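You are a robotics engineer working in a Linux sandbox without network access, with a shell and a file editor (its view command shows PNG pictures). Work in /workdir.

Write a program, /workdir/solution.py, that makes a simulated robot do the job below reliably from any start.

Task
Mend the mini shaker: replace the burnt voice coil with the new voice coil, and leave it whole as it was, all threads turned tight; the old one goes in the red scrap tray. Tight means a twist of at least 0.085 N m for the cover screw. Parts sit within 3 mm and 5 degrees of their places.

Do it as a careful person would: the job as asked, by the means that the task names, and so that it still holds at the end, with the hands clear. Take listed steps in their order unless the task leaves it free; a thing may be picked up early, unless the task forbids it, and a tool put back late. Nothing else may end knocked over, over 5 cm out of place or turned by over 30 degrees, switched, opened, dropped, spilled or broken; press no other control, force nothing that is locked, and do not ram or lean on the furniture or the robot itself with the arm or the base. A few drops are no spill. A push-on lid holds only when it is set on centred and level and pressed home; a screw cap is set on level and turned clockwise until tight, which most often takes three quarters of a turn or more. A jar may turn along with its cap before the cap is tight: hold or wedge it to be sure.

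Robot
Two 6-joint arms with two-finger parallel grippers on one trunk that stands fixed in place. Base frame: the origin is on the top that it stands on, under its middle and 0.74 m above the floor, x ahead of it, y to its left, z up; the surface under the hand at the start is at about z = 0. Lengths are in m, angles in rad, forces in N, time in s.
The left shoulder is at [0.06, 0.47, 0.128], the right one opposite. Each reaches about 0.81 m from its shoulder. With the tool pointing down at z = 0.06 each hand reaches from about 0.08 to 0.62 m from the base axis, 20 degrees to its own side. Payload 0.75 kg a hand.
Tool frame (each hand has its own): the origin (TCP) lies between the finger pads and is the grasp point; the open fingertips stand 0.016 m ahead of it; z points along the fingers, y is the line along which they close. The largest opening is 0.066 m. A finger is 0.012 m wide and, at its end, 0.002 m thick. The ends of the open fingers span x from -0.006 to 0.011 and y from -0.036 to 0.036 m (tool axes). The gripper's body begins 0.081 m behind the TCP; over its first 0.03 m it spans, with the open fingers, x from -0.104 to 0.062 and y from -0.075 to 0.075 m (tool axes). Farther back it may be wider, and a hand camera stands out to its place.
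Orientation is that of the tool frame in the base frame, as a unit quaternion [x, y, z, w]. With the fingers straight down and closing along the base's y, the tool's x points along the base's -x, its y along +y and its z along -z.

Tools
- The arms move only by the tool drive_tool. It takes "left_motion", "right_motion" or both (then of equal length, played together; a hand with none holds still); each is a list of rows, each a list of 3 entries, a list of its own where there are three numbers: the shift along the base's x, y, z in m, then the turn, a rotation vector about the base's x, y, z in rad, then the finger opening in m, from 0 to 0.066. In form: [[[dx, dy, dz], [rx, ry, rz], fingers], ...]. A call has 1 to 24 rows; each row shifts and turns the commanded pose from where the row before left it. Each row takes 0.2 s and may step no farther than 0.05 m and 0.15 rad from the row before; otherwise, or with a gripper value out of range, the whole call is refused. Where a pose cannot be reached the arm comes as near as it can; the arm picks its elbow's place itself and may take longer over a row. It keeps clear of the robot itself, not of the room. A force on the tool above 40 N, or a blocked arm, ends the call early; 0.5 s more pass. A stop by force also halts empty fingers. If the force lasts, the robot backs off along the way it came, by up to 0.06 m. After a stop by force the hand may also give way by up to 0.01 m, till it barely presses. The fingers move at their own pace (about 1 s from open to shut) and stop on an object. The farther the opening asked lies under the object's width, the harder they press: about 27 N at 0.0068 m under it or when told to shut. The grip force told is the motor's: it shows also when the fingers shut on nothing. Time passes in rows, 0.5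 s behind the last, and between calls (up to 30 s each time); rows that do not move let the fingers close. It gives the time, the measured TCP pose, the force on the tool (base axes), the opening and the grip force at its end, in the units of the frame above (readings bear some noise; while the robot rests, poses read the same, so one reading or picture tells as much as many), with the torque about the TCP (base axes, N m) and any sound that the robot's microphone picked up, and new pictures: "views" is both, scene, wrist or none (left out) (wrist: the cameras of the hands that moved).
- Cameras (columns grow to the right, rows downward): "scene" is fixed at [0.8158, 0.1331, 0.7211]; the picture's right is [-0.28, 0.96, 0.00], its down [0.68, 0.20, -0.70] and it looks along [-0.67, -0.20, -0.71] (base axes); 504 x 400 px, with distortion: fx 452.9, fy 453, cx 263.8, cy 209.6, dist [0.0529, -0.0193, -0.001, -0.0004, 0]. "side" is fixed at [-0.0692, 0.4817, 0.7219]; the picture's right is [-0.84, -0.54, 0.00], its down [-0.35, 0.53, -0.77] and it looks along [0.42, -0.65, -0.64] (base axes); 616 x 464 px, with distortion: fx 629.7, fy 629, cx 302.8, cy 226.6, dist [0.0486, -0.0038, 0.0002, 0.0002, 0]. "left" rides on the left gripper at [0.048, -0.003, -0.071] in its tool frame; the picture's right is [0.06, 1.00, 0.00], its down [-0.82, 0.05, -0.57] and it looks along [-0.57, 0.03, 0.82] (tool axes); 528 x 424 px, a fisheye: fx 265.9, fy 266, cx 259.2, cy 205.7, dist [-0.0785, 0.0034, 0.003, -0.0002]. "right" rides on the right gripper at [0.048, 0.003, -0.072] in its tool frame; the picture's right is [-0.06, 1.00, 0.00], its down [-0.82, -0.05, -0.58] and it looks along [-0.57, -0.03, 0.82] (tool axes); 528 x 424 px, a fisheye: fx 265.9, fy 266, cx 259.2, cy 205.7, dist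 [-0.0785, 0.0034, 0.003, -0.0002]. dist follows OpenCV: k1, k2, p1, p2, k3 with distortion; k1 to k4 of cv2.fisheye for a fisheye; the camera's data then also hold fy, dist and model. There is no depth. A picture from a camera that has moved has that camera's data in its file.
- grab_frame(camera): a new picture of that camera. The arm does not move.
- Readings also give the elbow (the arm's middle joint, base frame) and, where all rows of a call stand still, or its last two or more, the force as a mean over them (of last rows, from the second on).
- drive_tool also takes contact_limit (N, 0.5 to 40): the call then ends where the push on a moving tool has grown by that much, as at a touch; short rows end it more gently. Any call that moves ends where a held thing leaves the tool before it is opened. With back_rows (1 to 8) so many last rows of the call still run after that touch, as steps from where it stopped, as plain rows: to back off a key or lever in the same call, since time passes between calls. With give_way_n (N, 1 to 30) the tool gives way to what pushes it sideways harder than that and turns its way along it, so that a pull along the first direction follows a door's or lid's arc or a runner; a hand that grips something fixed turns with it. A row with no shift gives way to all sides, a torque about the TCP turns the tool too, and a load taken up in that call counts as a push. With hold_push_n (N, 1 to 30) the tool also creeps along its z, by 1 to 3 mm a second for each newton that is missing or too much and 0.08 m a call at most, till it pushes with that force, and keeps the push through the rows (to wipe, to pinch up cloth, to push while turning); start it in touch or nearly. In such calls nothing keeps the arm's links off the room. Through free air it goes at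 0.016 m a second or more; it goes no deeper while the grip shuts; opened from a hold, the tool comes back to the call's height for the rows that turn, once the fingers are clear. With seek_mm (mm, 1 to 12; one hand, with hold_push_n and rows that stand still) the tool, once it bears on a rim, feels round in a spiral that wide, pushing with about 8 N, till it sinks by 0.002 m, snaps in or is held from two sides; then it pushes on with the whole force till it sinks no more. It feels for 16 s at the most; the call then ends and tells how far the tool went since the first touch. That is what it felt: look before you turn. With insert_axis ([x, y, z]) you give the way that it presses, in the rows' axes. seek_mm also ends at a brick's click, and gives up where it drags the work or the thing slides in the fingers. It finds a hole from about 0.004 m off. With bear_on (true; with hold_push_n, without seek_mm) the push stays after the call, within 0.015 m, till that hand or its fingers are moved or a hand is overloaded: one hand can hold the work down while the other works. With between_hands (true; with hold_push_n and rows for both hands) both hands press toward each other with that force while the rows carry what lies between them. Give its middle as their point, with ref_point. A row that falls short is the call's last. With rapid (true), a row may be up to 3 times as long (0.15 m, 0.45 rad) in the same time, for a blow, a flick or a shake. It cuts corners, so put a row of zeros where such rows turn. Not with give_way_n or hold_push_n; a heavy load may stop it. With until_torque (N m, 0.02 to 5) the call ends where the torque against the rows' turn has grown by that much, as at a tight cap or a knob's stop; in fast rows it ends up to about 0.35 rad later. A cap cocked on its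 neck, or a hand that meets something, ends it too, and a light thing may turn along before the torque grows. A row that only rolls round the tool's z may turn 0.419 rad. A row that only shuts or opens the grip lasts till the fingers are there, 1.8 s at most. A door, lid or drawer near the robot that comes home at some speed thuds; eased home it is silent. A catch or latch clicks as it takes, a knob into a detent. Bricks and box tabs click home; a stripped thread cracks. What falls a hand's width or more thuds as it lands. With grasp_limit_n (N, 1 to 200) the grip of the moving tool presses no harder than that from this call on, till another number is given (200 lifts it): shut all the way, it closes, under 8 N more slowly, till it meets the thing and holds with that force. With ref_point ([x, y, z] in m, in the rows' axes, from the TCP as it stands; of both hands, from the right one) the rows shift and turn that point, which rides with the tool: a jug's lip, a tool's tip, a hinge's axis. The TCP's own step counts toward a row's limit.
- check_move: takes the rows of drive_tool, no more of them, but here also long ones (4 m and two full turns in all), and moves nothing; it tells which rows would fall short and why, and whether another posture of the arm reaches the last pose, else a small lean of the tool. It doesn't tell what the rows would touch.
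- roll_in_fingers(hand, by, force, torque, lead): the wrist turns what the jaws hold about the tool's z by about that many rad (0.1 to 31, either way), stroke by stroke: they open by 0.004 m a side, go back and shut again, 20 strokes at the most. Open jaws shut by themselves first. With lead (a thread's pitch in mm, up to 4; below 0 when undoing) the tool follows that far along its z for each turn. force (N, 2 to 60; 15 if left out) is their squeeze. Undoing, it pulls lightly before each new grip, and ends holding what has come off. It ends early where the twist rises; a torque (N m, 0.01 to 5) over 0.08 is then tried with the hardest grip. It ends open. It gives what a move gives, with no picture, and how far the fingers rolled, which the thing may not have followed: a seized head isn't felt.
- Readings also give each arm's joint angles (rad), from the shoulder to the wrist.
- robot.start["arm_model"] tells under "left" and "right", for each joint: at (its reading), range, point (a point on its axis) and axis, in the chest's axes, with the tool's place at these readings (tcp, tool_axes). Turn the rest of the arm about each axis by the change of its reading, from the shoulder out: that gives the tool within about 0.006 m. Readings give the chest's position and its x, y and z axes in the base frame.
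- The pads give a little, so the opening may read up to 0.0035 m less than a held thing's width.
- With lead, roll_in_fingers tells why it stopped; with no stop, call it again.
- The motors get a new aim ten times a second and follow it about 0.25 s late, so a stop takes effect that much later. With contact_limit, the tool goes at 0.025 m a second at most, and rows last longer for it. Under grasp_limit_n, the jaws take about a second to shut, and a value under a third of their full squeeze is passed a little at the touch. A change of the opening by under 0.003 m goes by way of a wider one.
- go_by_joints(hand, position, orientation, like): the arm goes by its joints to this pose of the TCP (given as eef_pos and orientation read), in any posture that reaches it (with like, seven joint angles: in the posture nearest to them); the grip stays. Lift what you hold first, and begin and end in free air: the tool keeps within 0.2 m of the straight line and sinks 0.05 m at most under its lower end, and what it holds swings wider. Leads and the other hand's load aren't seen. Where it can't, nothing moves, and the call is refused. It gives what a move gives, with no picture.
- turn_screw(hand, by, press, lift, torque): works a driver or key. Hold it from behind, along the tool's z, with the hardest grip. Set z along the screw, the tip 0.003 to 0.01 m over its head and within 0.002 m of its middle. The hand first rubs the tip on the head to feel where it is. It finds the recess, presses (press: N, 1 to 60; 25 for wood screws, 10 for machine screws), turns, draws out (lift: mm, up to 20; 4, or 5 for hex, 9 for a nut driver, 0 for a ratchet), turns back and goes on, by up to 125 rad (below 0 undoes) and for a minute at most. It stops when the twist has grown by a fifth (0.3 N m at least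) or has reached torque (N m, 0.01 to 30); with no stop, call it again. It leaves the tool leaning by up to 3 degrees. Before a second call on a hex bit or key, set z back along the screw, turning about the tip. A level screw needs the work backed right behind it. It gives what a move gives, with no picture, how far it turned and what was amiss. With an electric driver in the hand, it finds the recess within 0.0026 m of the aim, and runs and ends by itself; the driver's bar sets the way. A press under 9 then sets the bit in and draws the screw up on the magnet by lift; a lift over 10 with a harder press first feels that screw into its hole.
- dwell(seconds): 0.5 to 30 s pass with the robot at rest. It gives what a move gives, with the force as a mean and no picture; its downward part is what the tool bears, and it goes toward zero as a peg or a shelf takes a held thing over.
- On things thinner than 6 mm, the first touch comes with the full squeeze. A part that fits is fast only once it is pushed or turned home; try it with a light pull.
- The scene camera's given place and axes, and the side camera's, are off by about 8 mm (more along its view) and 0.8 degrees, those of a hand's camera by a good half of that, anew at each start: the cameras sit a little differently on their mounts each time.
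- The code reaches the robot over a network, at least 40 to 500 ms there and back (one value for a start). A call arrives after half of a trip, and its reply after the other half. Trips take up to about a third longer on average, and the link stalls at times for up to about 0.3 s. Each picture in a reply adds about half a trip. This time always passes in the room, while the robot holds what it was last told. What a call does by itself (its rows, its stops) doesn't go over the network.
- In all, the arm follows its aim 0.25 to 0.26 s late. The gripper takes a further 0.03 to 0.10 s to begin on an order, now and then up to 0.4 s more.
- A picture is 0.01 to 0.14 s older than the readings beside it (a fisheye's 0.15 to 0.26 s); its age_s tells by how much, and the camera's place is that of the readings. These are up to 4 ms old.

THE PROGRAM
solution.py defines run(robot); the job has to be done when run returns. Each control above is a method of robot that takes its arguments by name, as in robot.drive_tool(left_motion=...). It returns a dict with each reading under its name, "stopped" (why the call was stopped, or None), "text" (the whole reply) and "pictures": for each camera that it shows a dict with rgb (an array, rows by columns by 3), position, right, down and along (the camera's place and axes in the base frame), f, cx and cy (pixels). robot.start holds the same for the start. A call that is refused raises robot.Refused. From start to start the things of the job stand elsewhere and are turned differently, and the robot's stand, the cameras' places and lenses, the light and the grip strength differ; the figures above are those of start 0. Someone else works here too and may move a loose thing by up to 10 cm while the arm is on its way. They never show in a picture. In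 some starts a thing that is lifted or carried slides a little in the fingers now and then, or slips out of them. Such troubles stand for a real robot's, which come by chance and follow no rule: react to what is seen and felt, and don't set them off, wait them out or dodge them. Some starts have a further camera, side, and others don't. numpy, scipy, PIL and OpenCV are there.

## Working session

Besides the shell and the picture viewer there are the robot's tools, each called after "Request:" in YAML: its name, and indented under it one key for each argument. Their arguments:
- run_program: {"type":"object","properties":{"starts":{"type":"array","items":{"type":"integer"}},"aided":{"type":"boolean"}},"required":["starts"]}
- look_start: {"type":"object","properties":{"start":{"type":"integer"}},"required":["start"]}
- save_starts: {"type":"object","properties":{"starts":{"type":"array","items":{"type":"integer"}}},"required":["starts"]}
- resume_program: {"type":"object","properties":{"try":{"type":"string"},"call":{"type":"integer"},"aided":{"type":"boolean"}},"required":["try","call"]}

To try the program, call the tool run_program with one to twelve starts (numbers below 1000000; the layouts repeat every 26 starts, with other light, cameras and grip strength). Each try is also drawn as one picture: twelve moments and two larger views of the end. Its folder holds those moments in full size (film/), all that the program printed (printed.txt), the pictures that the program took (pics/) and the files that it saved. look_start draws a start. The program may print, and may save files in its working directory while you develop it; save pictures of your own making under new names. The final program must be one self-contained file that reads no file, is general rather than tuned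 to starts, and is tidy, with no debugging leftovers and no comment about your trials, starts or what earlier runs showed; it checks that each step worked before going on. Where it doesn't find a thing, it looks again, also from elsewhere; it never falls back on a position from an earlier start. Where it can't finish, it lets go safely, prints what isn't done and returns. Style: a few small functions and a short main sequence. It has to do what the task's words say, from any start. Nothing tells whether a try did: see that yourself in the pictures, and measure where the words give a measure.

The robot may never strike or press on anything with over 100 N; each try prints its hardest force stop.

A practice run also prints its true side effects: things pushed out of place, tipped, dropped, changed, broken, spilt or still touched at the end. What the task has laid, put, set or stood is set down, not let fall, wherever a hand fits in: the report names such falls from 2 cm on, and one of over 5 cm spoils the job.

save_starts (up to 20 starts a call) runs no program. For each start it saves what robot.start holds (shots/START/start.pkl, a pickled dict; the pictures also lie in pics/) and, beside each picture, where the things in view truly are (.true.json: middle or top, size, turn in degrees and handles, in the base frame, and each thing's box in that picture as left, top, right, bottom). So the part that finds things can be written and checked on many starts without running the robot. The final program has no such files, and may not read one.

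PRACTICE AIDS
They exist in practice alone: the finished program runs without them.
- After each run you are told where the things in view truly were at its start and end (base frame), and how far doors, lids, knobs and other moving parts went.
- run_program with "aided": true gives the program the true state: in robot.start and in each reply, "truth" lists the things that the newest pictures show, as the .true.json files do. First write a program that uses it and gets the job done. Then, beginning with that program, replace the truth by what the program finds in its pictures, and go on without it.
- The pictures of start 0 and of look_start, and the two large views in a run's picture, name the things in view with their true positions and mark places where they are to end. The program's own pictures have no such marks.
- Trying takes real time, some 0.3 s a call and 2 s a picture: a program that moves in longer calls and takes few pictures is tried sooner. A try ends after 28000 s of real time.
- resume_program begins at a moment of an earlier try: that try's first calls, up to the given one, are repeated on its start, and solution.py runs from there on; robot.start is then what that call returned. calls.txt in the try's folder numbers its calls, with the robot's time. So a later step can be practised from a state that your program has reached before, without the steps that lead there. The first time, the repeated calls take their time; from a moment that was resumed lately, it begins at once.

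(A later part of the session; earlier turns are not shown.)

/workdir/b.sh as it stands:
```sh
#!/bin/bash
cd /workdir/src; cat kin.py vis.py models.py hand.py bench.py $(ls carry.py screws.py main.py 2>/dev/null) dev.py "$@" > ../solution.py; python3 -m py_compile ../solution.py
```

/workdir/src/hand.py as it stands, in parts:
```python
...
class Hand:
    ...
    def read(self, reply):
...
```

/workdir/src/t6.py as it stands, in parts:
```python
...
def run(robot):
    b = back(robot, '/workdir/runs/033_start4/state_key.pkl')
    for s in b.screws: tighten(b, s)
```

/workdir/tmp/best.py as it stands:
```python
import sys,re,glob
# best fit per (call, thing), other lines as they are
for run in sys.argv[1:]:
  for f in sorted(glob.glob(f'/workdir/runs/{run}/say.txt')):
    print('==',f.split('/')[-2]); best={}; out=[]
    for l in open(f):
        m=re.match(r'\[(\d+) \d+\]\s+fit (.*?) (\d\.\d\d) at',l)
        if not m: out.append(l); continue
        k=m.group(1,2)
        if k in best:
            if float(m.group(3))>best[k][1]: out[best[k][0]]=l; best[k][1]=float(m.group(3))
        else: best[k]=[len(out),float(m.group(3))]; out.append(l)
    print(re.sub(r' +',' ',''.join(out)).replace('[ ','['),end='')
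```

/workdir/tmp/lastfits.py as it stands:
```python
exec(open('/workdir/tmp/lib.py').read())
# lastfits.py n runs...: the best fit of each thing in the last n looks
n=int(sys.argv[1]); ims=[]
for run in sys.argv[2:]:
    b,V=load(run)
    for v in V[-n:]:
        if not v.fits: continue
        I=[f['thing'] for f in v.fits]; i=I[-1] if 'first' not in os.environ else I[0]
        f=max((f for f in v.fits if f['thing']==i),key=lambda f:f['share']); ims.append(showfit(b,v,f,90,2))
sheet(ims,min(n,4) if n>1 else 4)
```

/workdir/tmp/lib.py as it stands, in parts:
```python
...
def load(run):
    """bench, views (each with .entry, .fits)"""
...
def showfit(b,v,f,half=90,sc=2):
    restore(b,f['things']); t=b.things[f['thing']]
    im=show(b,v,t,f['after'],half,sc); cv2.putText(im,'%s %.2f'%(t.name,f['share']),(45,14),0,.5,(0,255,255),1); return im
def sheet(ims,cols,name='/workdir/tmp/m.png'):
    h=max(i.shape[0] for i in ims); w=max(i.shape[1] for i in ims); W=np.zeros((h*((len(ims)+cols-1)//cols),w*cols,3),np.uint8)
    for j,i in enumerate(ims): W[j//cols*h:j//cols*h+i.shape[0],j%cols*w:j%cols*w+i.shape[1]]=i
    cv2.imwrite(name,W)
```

```bash
cd /workdir; python3 tmp/best.py '035_start4' | sed 's/^\[[0-9 ]*\]//' | cut -c1-200 | head -120
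```

```text
== 035_start4
 fit hex key 0.99 at [297.6 -64.3 145.9] yaw 13 tilt 0.5 moved [0.1 -0.1 -0.8 0. 0.4 -0.2]
 fit shaker 0.98 at [272.3 -101. 37.7] yaw 58 tilt 0.1 moved [-0.9 -0.1 -0.3 -0. -0. 0. ]
 fit hex key 0.96 at [296.4 -63.8 134.8] yaw 105 tilt 0.3 moved [0.1 -0.3 0.2 -0.1 -0.1 -0.1]
 fit shaker 1.00 at [272.7 -100.6 38.5] yaw 57 tilt 0.1 moved [0.3 0.3 0.9 0.1 0.1 -0.2]
 TRUE [([310.0, -72.0, 70.0], -123.0, 0), ([262.0, -146.0, 70.0], -123.0, 0)] [([310.0, -72.0, 138.0], 105.0, 1)]
 SETTLED [-0.2 0.1 2.2] tw -0.04
 y 106 [-0.1 -0.1 0. ] off [0. 0. -1.5] tw 0.07 [2 -9 6 -1 -5 5] w 14.8
 y 102 [0.8 0.5 -0.4] off [0.1 0. -1.5] tw 0.03 [4 -11 7 -4 -4 13] w 14.8
 y 97 [-0. 0.1 0.1] off [-0.4 -0.2 -1.5] tw -0.08 [3 -12 10 -1 -6 2] w 14.8
 y 92 [0.6 -0.2 -0.7] off [-0.3 -0.3 -1.5] tw 0.02 [5 -10 4 -4 0 9] w 14.8
 y 87 [-0.9 -0. 0. ] off [-0.6 -0.2 -1.7] tw -0.06 [2 -8 6 -1 -4 1] w 14.8
 y 83 [-0.3 0.1 -0.3] off [-0.2 -0.2 -1.7] tw -0.05 [3 -9 5 -4 -2 9] w 14.8
 y 78 [-1. 0.2 -0. ] off [-0. -0.2 -1.7] tw 0.09 [2 -9 7 -5 -6 6] w 14.8
 y 74 [-1. -0.2 -0.1] off [0.5 -0.3 -1.7] tw -0.10 [4 -8 5 -9 -6 6] w 14.8
 y 69 [0.4 -0.6 0.1] off [1. -0.3 -1.7] tw -0.02 [3 -8 6 -5 -6 5] w 14.8
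 y 64 [-0.4 0.9 0.4] off [0.8 0. -1.7] tw -0.08 [3 -10 9 -9 -7 5] w 14.8
 y 60 [-0. -0.7 -0.7] off [1. -0.4 -1.7] tw -0.13 [3 -8 4 -5 -4 2] w 14.8
 y 56 [-0. 0.1 -2.2] off [1.1 -0.1 -1.7] tw 0.04 [4 10 -4 -11 0 14] w 14.8
 y 51 [-0.2 0.3 -2.8] off [1.1 -0.1 -3.2] tw -0.07 [5 11 -2 -13 -2 8] w 14.8
 y 46 [-0. 0.1 -2.9] off [1.1 -0.3 -3.8] tw -0.03 [5 12 -2 -11 -2 9] w 14.8
 y 41 [0.2 -0. -3.1] off [1.1 -0.3 -3.9] tw -0.06 [4 13 -4 -8 0 3] w 14.8
 y 37 [-0.1 0.3 -3.3] off [1. -0.3 -4.1] tw 0.03 [3 14 -5 -10 3 12] w 14.8
 y 33 [-0.3 0.1 -3.2] off [1.1 -0.5 -4.3] tw 0.05 [5 11 1 -14 -3 21] w 14.8
 y 28 [-0.1 0.2 -3.5] off [1.2 -0.5 -4.3] tw 0.08 [3 14 -5 -10 4 13] w 14.8
 y 24 [-0.1 0.1 -3.3] off [1.3 -0.6 -4.5] tw 0.04 [3 10 2 -11 -4 18] w 14.8
 y 20 [-0.2 -0. -3.5] off [1.3 -0.7 -4.5] tw 0.14 [4 14 -3 -14 3 28] w 14.8
 y 15 [-0.1 0.2 -3.6] off [1.4 -0.7 -4.5] tw 0.09 [4 13 -2 -12 2 15] w 14.8
 fit hex key 0.94 at [296.5 -63.8 124.5] yaw 14 tilt 0.4 moved [0. -0.1 -0.1 -0. 0. 0.1]
 END False [-0.2 -0.2 -3.5] [([310.0, -72.0, 70.0], -155.0, 0), ([262.0, -146.0, 70.0], -123.0, 0)] [([310.0, -72.0, 129.0], 14.0, 0)]
 fit hex key 0.78 at [295.8 -63. 134.8] yaw 105 tilt 0.3 moved [-0.1 0.1 0. 0.2 0.1 -0.1]
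 fit shaker 1.00 at [272.5 -100.8 38.4] yaw 58 tilt 0.2 moved [-0.2 -0.2 -0.1 0. 0.1 0.1]
 TRUE [([310.0, -72.0, 70.0], -156.0, 0), ([262.0, -146.0, 70.0], -123.0, 0)] [([310.0, -72.0, 139.0], 105.0, 0)]
 SETTLED [0.7 -0. 1.7] tw -0.04
 y 106 [0.2 0. 0.4] off [0. 0. -1.5] tw 0.01 [-4 10 12 4 -6 -1] w 14.8
 y 101 [-0.2 -0.1 -1.2] off [-0.1 -0. -1.5] tw 0.12 [4 -7 3 -4 1 10] w 14.8
 y 97 [0.1 0.1 -1.5] off [-0. 0. -2.2] tw -0.04 [6 -10 6 -8 -2 6] w 14.8
 y 92 [0.2 0.4 -1.7] off [-0.1 -0. -2.5] tw -0.04 [3 -9 8 -1 -1 3] w 14.8
 y 88 [-0. 0. -2.7] off [-0.2 -0.2 -2.7] tw -0.03 [4 -11 7 -5 -2 8] w 14.8
 y 83 [0. 0.3 -2.8] off [-0.2 -0.3 -3.7] tw 0.05 [2 -8 6 -2 1 5] w 14.8
 y 78 [0. 0.4 -3.5] off [-0.2 -0.4 -3.8] tw -0.08 [3 -14 12 -2 -5 3] w 14.8
 y 74 [0.2 0.2 -3.3] off [-0.2 -0.6 -4.5] tw 0.12 [4 -10 9 -6 -2 16] w 14.8
 y 70 [-0.1 0.4 -3.4] off [-0.3 -0.7 -4.5] tw 0.17 [2 -7 4 -5 4 21] w 14.8
 y 65 [-0.3 0.2 -3.6] off [-0.3 -0.9 -4.5] tw 0.20 [3 -10 8 -8 0 24] w 14.8
 fit hex key 0.98 at [295.8 -64. 124.7] yaw 65 tilt 0.6 moved [0.3 -0. -0. -0. -0.4 0.4]
 END True [0. -0.2 -3.3] [([310.0, -72.0, 70.0], -164.0, 0), ([262.0, -146.0, 70.0], -123.0, 0)] [([309.0, -72.0, 128.0], 65.0, 1)]
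 fit hex key 0.86 at [247.5 -140.1 146.4] yaw 13 tilt 1.4 moved [-0.2 -0.7 0.1 -0.8 -0. -0. ]
 fit shaker 0.90 at [273.3 -101.1 37.9] yaw 58 tilt 0.2 moved [0.8 -0.3 -0.6 0.1 -0.2 0.1]
 fit hex key 0.91 at [249.1 -139.1 133.1] yaw 106 tilt 1.0 moved [-0.8 0.1 -0.1 0. 1. -0.2]
 fit shaker 0.92 at [273.9 -101.1 38.1] yaw 57 tilt 0.2 moved [0.6 0. 0.2 -0. 0.1 -0.2]
 TRUE [([310.0, -72.0, 70.0], -164.0, 0), ([262.0, -146.0, 70.0], -123.0, 0)] [([261.0, -147.0, 136.0], 105.0, 1)]
 SETTLED [-0.1 -0.1 1.2] tw -0.07
 y 106 [0. 0.5 -0.1] off [0. 0. -1.5] tw -0.02 [-1 0 11 -1 -5 5] w 14.8
 y 101 [-0. 0.3 -0.7] off [-0. -0.2 -1.5] tw -0.05 [2 -8 10 -2 -3 -4] w 14.8
 y 97 [0.1 0.2 -0.3] off [-0. -0.4 -1.7] tw 0.01 [1 -4 6 -2 1 4] w 14.8
 y 92 [-0.1 -0.1 -0.4] off [-0.1 -0.5 -1.7] tw 0.06 [2 -7 10 -3 -4 4] w 14.8
 y 88 [-0.1 -0.1 -0.4] off [-0. -0.4 -1.7] tw -0.06 [1 -7 11 -1 -5 3] w 14.8
 y 84 [0. 0.3 -0.3] off [0. -0.4 -1.7] tw 0.04 [5 -6 9 -9 -3 15] w 14.8
 y 79 [-0.1 0.1 -0.3] off [-0. -0.5 -1.7] tw -0.03 [4 -7 9 -8 -3 8] w 14.8
 y 74 [-0.3 0. -0.2] off [0. -0.6 -1.7] tw -0.08 [4 -5 8 -9 -2 12] w 14.8
 y 70 [-0.3 0.2 -0.4] off [0.2 -0.6 -1.7] tw -0.06 [3 -4 5 -8 2 8] w 14.8
 y 65 [-0.3 -0.1 -1.3] off [0.3 -0.7 -1.7] tw -0.05 [3 -4 8 -9 -1 9] w 14.8
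 y 60 [-0.5 -0.4 -2.3] off [0.5 -0.6 -2.3] tw 0.07 [5 -7 6 -12 -1 9] w 14.8
 y 56 [-0.6 -0.4 -2.8] off [0.7 -0.4 -3.3] tw -0.08 [2 10 5 -8 -1 3] w 14.8
 y 51 [-0.1 -0. -3. ] off [1. -0.2 -3.8] tw 0.03 [2 10 -7 -8 -1 8] w 14.8
 y 47 [0.1 0.1 -2.8] off [1.1 -0.2 -4. ] tw 0.08 [4 10 -5 -13 -1 22] w 14.8
 y 42 [-0.3 0. -2.9] off [1. -0.3 -4. ] tw 0.10 [1 9 -5 -7 -3 14] w 14.8
 y 38 [-0.1 -0. -2.9] off [1.2 -0.3 -4. ] tw 0.15 [1 11 -6 -7 -2 11] w 14.8
 y 33 [-0.1 0.2 -3.1] off [1.2 -0.3 -4. ] tw 0.12 [0 9 -5 -6 -2 15] w 14.8
 y 29 [-0.1 0. -3.1] off [1.3 -0.4 -4.1] tw 0.12 [0 10 -6 -7 0 15] w 14.8
 y 24 [-0. 0.1 -3.2] off [1.3 -0.4 -4.1] tw 0.15 [1 12 -8 -8 3 21] w 14.8
 y 20 [-0.2 -0.1 -3.3] off [1.4 -0.4 -4.2] tw 0.14 [0 12 -8 -6 3 19] w 14.8
 y 16 [-0.2 0. -3.3] off [1.5 -0.4 -4.3] tw 0.19 [-2 11 -7 -5 2 23] w 14.8
 fit hex key 0.92 at [249.6 -138.3 124.5] yaw 16 tilt 0.4 moved [-0.4 -0. 0. -0.1 0.3 0.3]
 END False [-0.9 -0.3 -3. ] [([310.0, -72.0, 70.0], -164.0, 0), ([262.0, -146.0, 70.0], -154.0, 0)] [([262.0, -146.0, 128.0], 15.0, 0)]
 fit hex key 0.91 at [249.4 -137.3 133.9] yaw 106 tilt 0.1 moved [-0.1 0.1 -0.1 0.1 0.2 -0.3]
 fit shaker 0.91 at [273.4 -100.7 38.3] yaw 57 tilt 0.3 moved [-0.4 0.4 0.2 0. 0.1 -0. ]
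 TRUE [([310.0, -72.0, 70.0], -164.0, 0), ([262.0, -146.0, 70.0], -154.0, 0)] [([262.0, -145.0, 137.0], 105.0, 0)]
 SETTLED [-0.3 -0. 2. ] tw 0.01
 y 106 [0.1 -0.4 -0.6] off [0. 0. -1.5] tw -0.03 [-1 7 9 1 -3 -11] w 14.8
 y 101 [0.3 -0.3 -0.7] off [-0. 0.2 -1.6] tw -0.05 [4 0 1 -1 5 -5] w 14.8
 y 97 [-0.1 -0.4 -1. ] off [-0.2 0.3 -1.7] tw -0.09 [2 -5 7 3 -2 -8] w 14.8
 y 92 [0.2 -0.2 -2.6] off [-0.1 0.6 -2. ] tw -0.08 [5 -10 9 0 -3 -5] w 14.8
 y 87 [0.3 -0.1 -2.8] off [-0.3 0.7 -3.6] tw 0.01 [4 -5 7 2 -2 -4] w 14.8
 y 83 [0.3 -0. -2.9] off [-0.4 0.7 -3.8] tw -0.08 [8 -5 7 -5 -3 0] w 14.8
 y 78 [0.2 -0.2 -3. ] off [-0.5 0.7 -3.9] tw 0.02 [8 -5 7 -5 -3 5] w 14.8
 y 74 [0.4 -0. -2.8] off [-0.6 0.8 -4. ] tw 0.18 [4 -4 8 2 -3 10] w 14.8
 y 70 [0.7 -0.3 -3. ] off [-0.8 0.8 -4. ] tw 0.22 [8 -3 6 -5 -2 27] w 14.8
 fit hex key 0.96 at [249.6 -138.5 125. ] yaw 71 tilt 0.3 moved [-0.2 -0.3 0.1 -0.2 0.1 0.6]
 END True [0.1 -0.7 -2.8] [([310.0, -72.0, 70.0], -164.0, 0), ([262.0, -146.0, 70.0], -159.0, 0)] [([262.0, -146.0, 128.0], 70.0, 0)]
 END cpu 3
```

```bash
cd /workdir && python3 tmp/lastfits.py 1 033_start4 && python3 - <<'E'
exec(open('/workdir/tmp/lib.py').read())
b,V=load('033_start4'); ims=[showfit(b,V[0],V[0].fits[0],130,1.5 and 2), showfit(b,V[2],V[2].fits[0],130,2), showfit(b,V[-1],V[-1].fits[-1],130,2)]
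sheet(ims,3)
E
python3 tmp/best.py 033_start4 | grep -B3 Trace | cut -c1-150; sed -i 's/for s in b.screws: tighten(b, s)/globals().update(TIGHT=.9); tighten(b, b.screws[0]); tighten(b, b.screws[0])/' src/t6.py && ./b.sh t6.py
```

```text
[208 369] END [-1.8 3.7 -0.3] [([310.0, -72.0, 70.0], -123.0, 0), ([262.0, -146.0, 70.0], -123.0, 0)] [([260.0, -142.0, 132.0], 14.0, 1)]
[214 380] fit hex key 0.93 at [370.2 -413.8 109.2] yaw 15 tilt 0.7 moved [-0.5 -0. 1. -0.2 -0.2 0.2]
[214 380] fit key's holder 0.46 at [371. -413.9 20.7] yaw 15 tilt 0.3 moved [-1. 0.9 -0.6 0.5 0.2 0. ]
[214 380] Traceback (most recent call last):
```

View /workdir/tmp/m.png

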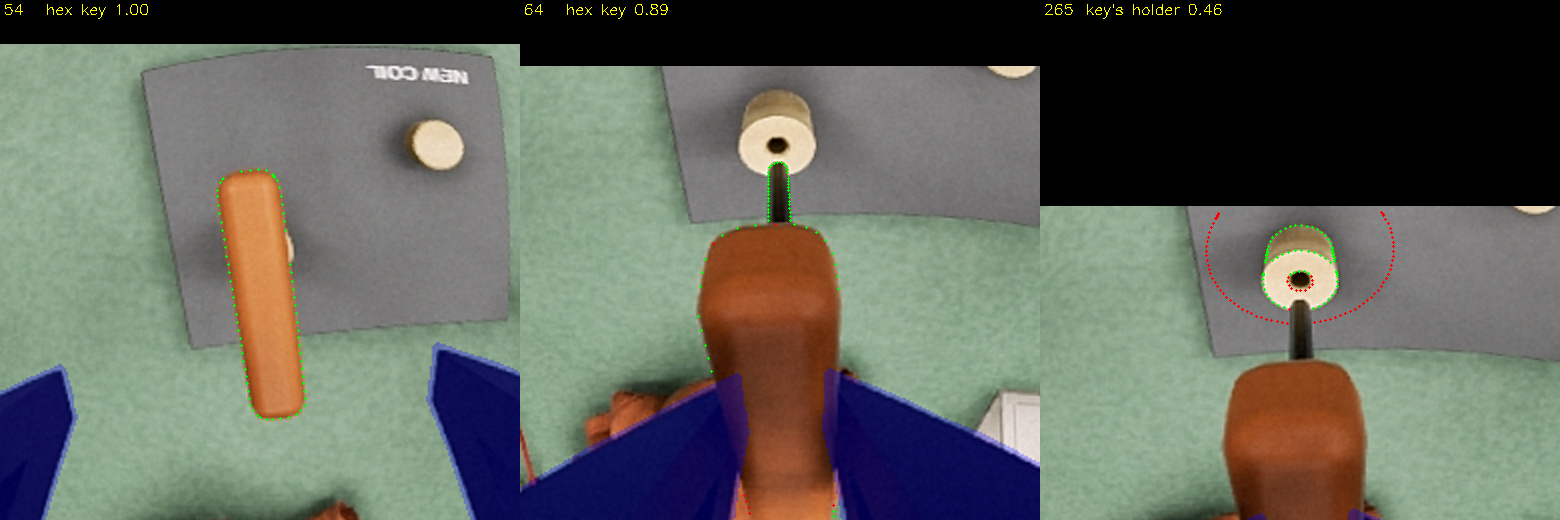

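Request:
resume_program:
  try: "033_start4"
  call: 64
  aided: true

```text
start 4: the program ran to its end; ended at 490 s after 235 calls; force stops 0; side effects: ms key is still touched; picture: runs/036_start4/film.png
truly, at the start (base frame, m): mini shaker body middle [0.286, -0.109, 0.038], turned -123.0 degrees; new voice coil middle [0.375, -0.261, 0.031], turned -23.0 degrees; flexure ring middle [0.286, -0.109, 0.072], turned -123.0 degrees; shaker cover middle [0.286, -0.109, 0.079], turned -123.0 degrees; cover screw middle [0.31, -0.072, 0.07], turned -123.0 degrees; cover screw middle [0.262, -0.146, 0.07], turned -123.0 degrees; burnt voice coil middle [0.286, -0.109, 0.074], turned -123.0 degrees; red scrap tray top [0.365, 0.165, 0.004], turned -121.0 degrees; red scrap tray middle [0.365, 0.165, 0.015], turned -121.0 degrees; t-handle hex key middle [0.376, -0.424, 0.059], turned 14.0 degrees; spares board middle [0.347, -0.39, 0.02], turned -76.0 degrees; shaker leaflet middle [0.587, -0.033, 0.133], turned -82.0 degrees; orange t-shirt middle [0.621, -0.427, 0.03], its own corners (two of the hem, then the upper outer ends) [[0.589, -0.438, 0.009], [0.614, -0.445, 0.001], [0.679, -0.513, 0.001], [0.594, -0.327, 0.002]], the middle of its top edge [0.664, -0.41, 0.002], 22% lying open; red shop towel middle [0.62, 0.306, 0.023], its own corners [[0.692, 0.294, 0.011], [0.677, 0.224, 0.001], [0.648, 0.249, 0.02], [0.576, 0.405, 0.001]], 21% lying open; blue shop towel middle [0.35, 0.438, 0.016], its own corners [[0.361, 0.476, 0.001], [0.429, 0.432, 0.019], [0.403, 0.453, 0.019], [0.229, 0.484, 0.001]], 29% lying open; red lead middle [0.462, -0.571, 0.003]
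truly, at the end (base frame, m): mini shaker body middle [0.281, -0.117, 0.039], turned -137.0 degrees; new voice coil middle [0.375, -0.261, 0.031], turned -23.0 degrees; flexure ring middle [0.281, -0.117, 0.073], turned -137.0 degrees; shaker cover middle [0.281, -0.117, 0.08], turned -137.0 degrees; cover screw middle [0.313, -0.087, 0.072], turned 136.0 degrees; cover screw middle [0.249, -0.147, 0.071], turned -136.0 degrees; burnt voice coil middle [0.281, -0.117, 0.074], turned -136.0 degrees; red scrap tray top [0.365, 0.165, 0.004], turned -121.0 degrees; t-handle hex key middle [0.311, -0.086, 0.13], turned 65.0 degrees; blue shop towel middle [0.35, 0.438, 0.016], its own corners [[0.361, 0.476, 0.001], [0.429, 0.432, 0.019], [0.403, 0.453, 0.019], [0.229, 0.484, 0.001]], 29% lying open; shaker leaflet middle [0.587, -0.033, 0.133], turned -82.0 degrees; red scrap tray middle [0.365, 0.165, 0.015], turned -121.0 degrees; spares board middle [0.347, -0.39, 0.02], turned -76.0 degrees
```

```bash
cd /workdir && python3 tmp/best.py '036_start4' | sed 's/^\[[0-9 ]*\]//' | awk '/^ y /{for(i=1;i<=NF;i++) if($i=="tw") printf "%s ", $(i+1); next} /END|SOUND|STOP|Troub/{print "\n" $0}' | cut -c1-200
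```

```text
-0.03 -0.08 -0.13 -0.09 0.02 0.03 0.00 -0.05 -0.06 -0.09 -0.03 0.02 0.02 0.01 -0.08 -0.05 0.05 0.04 0.06 0.06 0.06 
 END False [-0.4 -0.2 -1.3] [([310.0, -72.0, 70.0], -123.0, 0), ([262.0, -146.0, 70.0], -123.0, 0)] [([310.0, -72.0, 131.0], 13.0, 0)]
-0.02 -0.09 -0.12 -0.05 -0.09 -0.02 -0.05 0.04 0.01 -0.05 -0.04 -0.06 0.04 -0.08 -0.06 0.05 0.10 0.08 0.06 0.08 0.10 
 END False [-0.4 -0.3 -3.9] [([310.0, -72.0, 70.0], -155.0, 0), ([262.0, -146.0, 70.0], -123.0, 0)] [([310.0, -72.0, 128.0], 14.0, 0)]
0.04 0.03 -0.06 0.03 -0.06 0.08 0.04 0.04 -0.07 0.00 -0.11 -0.02 -0.08 -0.19 -0.09 -0.07 0.01 -0.14 -0.12 -0.14 -0.09 
 END False [-0.4 -0.7 -1.1] [([310.0, -72.0, 70.0], -155.0, 0), ([262.0, -146.0, 70.0], -123.0, 0)] [([310.0, -73.0, 131.0], 13.0, 1)]
-0.09 0.01 -0.01 -0.05 -0.06 -0.04 0.03 0.04 0.14 0.09 0.13 0.10 0.36 0.28 0.35 0.37 0.37 0.52 0.59 0.57 0.55 
 END False [-4.5 -2.9 -3.1] [([309.0, -74.0, 70.0], 154.0, 0), ([256.0, -144.0, 70.0], -127.0, 0)] [([309.0, -73.0, 128.0], 23.0, 1)]
0.02 -0.02 -0.09 -0.02 0.00 -0.02 -0.06 -0.04 0.06 -0.07 -0.09 -0.05 -0.15 -0.11 -0.08 -0.04 -0.02 -0.11 -0.08 -0.08 -0.04 
 END False [-1. -0.7 -0.9] [([311.0, -78.0, 70.0], 150.0, 0), ([254.0, -145.0, 70.0], -130.0, 0)] [([311.0, -79.0, 131.0], 13.0, 0)]
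-0.06 0.02 -0.00 -0.02 -0.02 -0.09 0.19 0.43 0.51 0.56 0.58 0.58 
 END False [-1.8 -4.6 -3.7] [([311.0, -81.0, 70.0], 139.0, 0), ([251.0, -145.0, 70.0], -133.0, 0)] [([311.0, -81.0, 128.0], 68.0, 1)]

 END cpu 6
```

```bash
cd /workdir; cat b.sh; wc -l src/*.py; cat src/kin.py
```

```text
#!/bin/bash
cd /workdir/src; cat kin.py vis.py models.py hand.py bench.py $(ls carry.py screws.py main.py 2>/dev/null) dev.py "$@" > ../solution.py; python3 -m py_compile ../solution.py
  200 src/bench.py
  154 src/carry.py
   82 src/dev.py
  234 src/hand.py
  115 src/kin.py
  146 src/models.py
  123 src/screws.py
    8 src/t1.py
   12 src/t2.py
   15 src/t3.py
   22 src/t4.py
   27 src/t5.py
   34 src/t6.py
   13 src/t7.py
  252 src/vis.py
 1437 total
import cv2
import numpy as np
from scipy import ndimage
from scipy.optimize import least_squares
from scipy.spatial import ConvexHull
from scipy.spatial.transform import Rotation

# ---------------------------------------------------------------- rigid motions

UP = np.array([0.0, 0.0, 1.0])


def rot(vector):
    return Rotation.from_rotvec(vector).as_matrix()


def rotvec(matrix):
    return Rotation.from_matrix(matrix[:3, :3]).as_rotvec()


def pose(position=(0, 0, 0), turn=np.eye(3)):
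    frame = np.eye(4)
    frame[:3, :3], frame[:3, 3] = turn, position
    return frame


def inv(frame):
    return pose(-frame[:3, :3].T @ frame[:3, 3], frame[:3, :3].T)


def apply(frame, points):
    return np.asarray(points, float) @ frame[:3, :3].T + frame[:3, 3]


def nudge(frame, step):
    """The frame shifted by step[:3] and turned about its origin by step[3:], in the outer axes."""
    return pose(frame[:3, 3] + step[:3], rot(step[3:]) @ frame[:3, :3])


def gap(target, frame):
    """The step that nudges frame onto target."""
    return np.r_[target[:3, 3] - frame[:3, 3], rotvec(target[:3, :3] @ frame[:3, :3].T)]


def raised(frame, height):
    return pose(UP * height) @ frame


def turned(frame, pivot, turn):
    """The frame turned about a point by a rotation vector."""
    return pose(pivot, rot(turn)) @ pose(-np.asarray(pivot)) @ frame


def upright(position, yaw=0.0):
    return pose(position, rot(UP * yaw))


def hanging(position, yaw=0.0, pitch=0.0):
    """A tool pose with the fingers down; pitch swings the fingertips away from the camera's side."""
    return pose(position, rot(UP * yaw) @ rot([0, np.pi - pitch, 0]))


def yaw_of(frame):
    return np.arctan2(-frame[0, 1], frame[1, 1])


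def wrap(angle, period=2 * np.pi):
    return (angle + period / 2) % period - period / 2


def unit(vector):
    return vector / np.maximum(np.linalg.norm(vector, axis=-1, keepdims=True), 1e-12)


class Chain:
    """The kinematics of one arm, from the robot's own description of it."""

    def __init__(self, start, side):
        model = start["arm_model"][side]
        chest = pose(start["chest position"])
        self.used = [i for i, (low, high) in enumerate(model["range"]) if high > low]
        self.zero = np.array(model["at"])[self.used]
        self.limits = np.array(model["range"])[self.used]
        self.points = apply(chest, np.array(model["point"])[self.used])
        self.axes = unit(np.array(model["axis"])[self.used])
        self.tool = chest @ pose(model["tcp"], Rotation.from_matrix(np.array(model["tool_axes"]).T).as_matrix())
        self.shoulder = self.points[1]

    def links(self, q):
        """The tool's pose, and each joint's point and axis."""
        frame, points, axes = np.eye(4), [], []
        for point, axis, turn in zip(self.points, self.axes, rot(self.axes * (q - self.zero)[:, None])):
            points.append(apply(frame, point))
            axes.append(frame[:3, :3] @ axis)
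            frame = frame @ pose(point - turn @ point, turn)
        return frame @ self.tool, np.array(points), np.array(axes)

    def forward(self, q):
        return self.links(q)[0]

    def jacobian(self, q):
        tool, points, axes = self.links(q)
        return tool, np.vstack([np.cross(axes, tool[:3, 3] - points).T, axes.T])

    def inverse(self, target, seed):
        """The joint angles near seed that reach target, the joints' limits aside; or None."""
        q = np.array(seed, float)
        for _ in range(40):
            tool, jacobian = self.jacobian(q)
            error = gap(target, tool)
            if np.abs(error).max() < 2e-6:
                return q
            step = np.linalg.solve(jacobian.T @ jacobian + 1e-6 * np.eye(6), jacobian.T @ error)
            q += step * min(1.0, 0.4 / np.abs(step).max())
        return None
```

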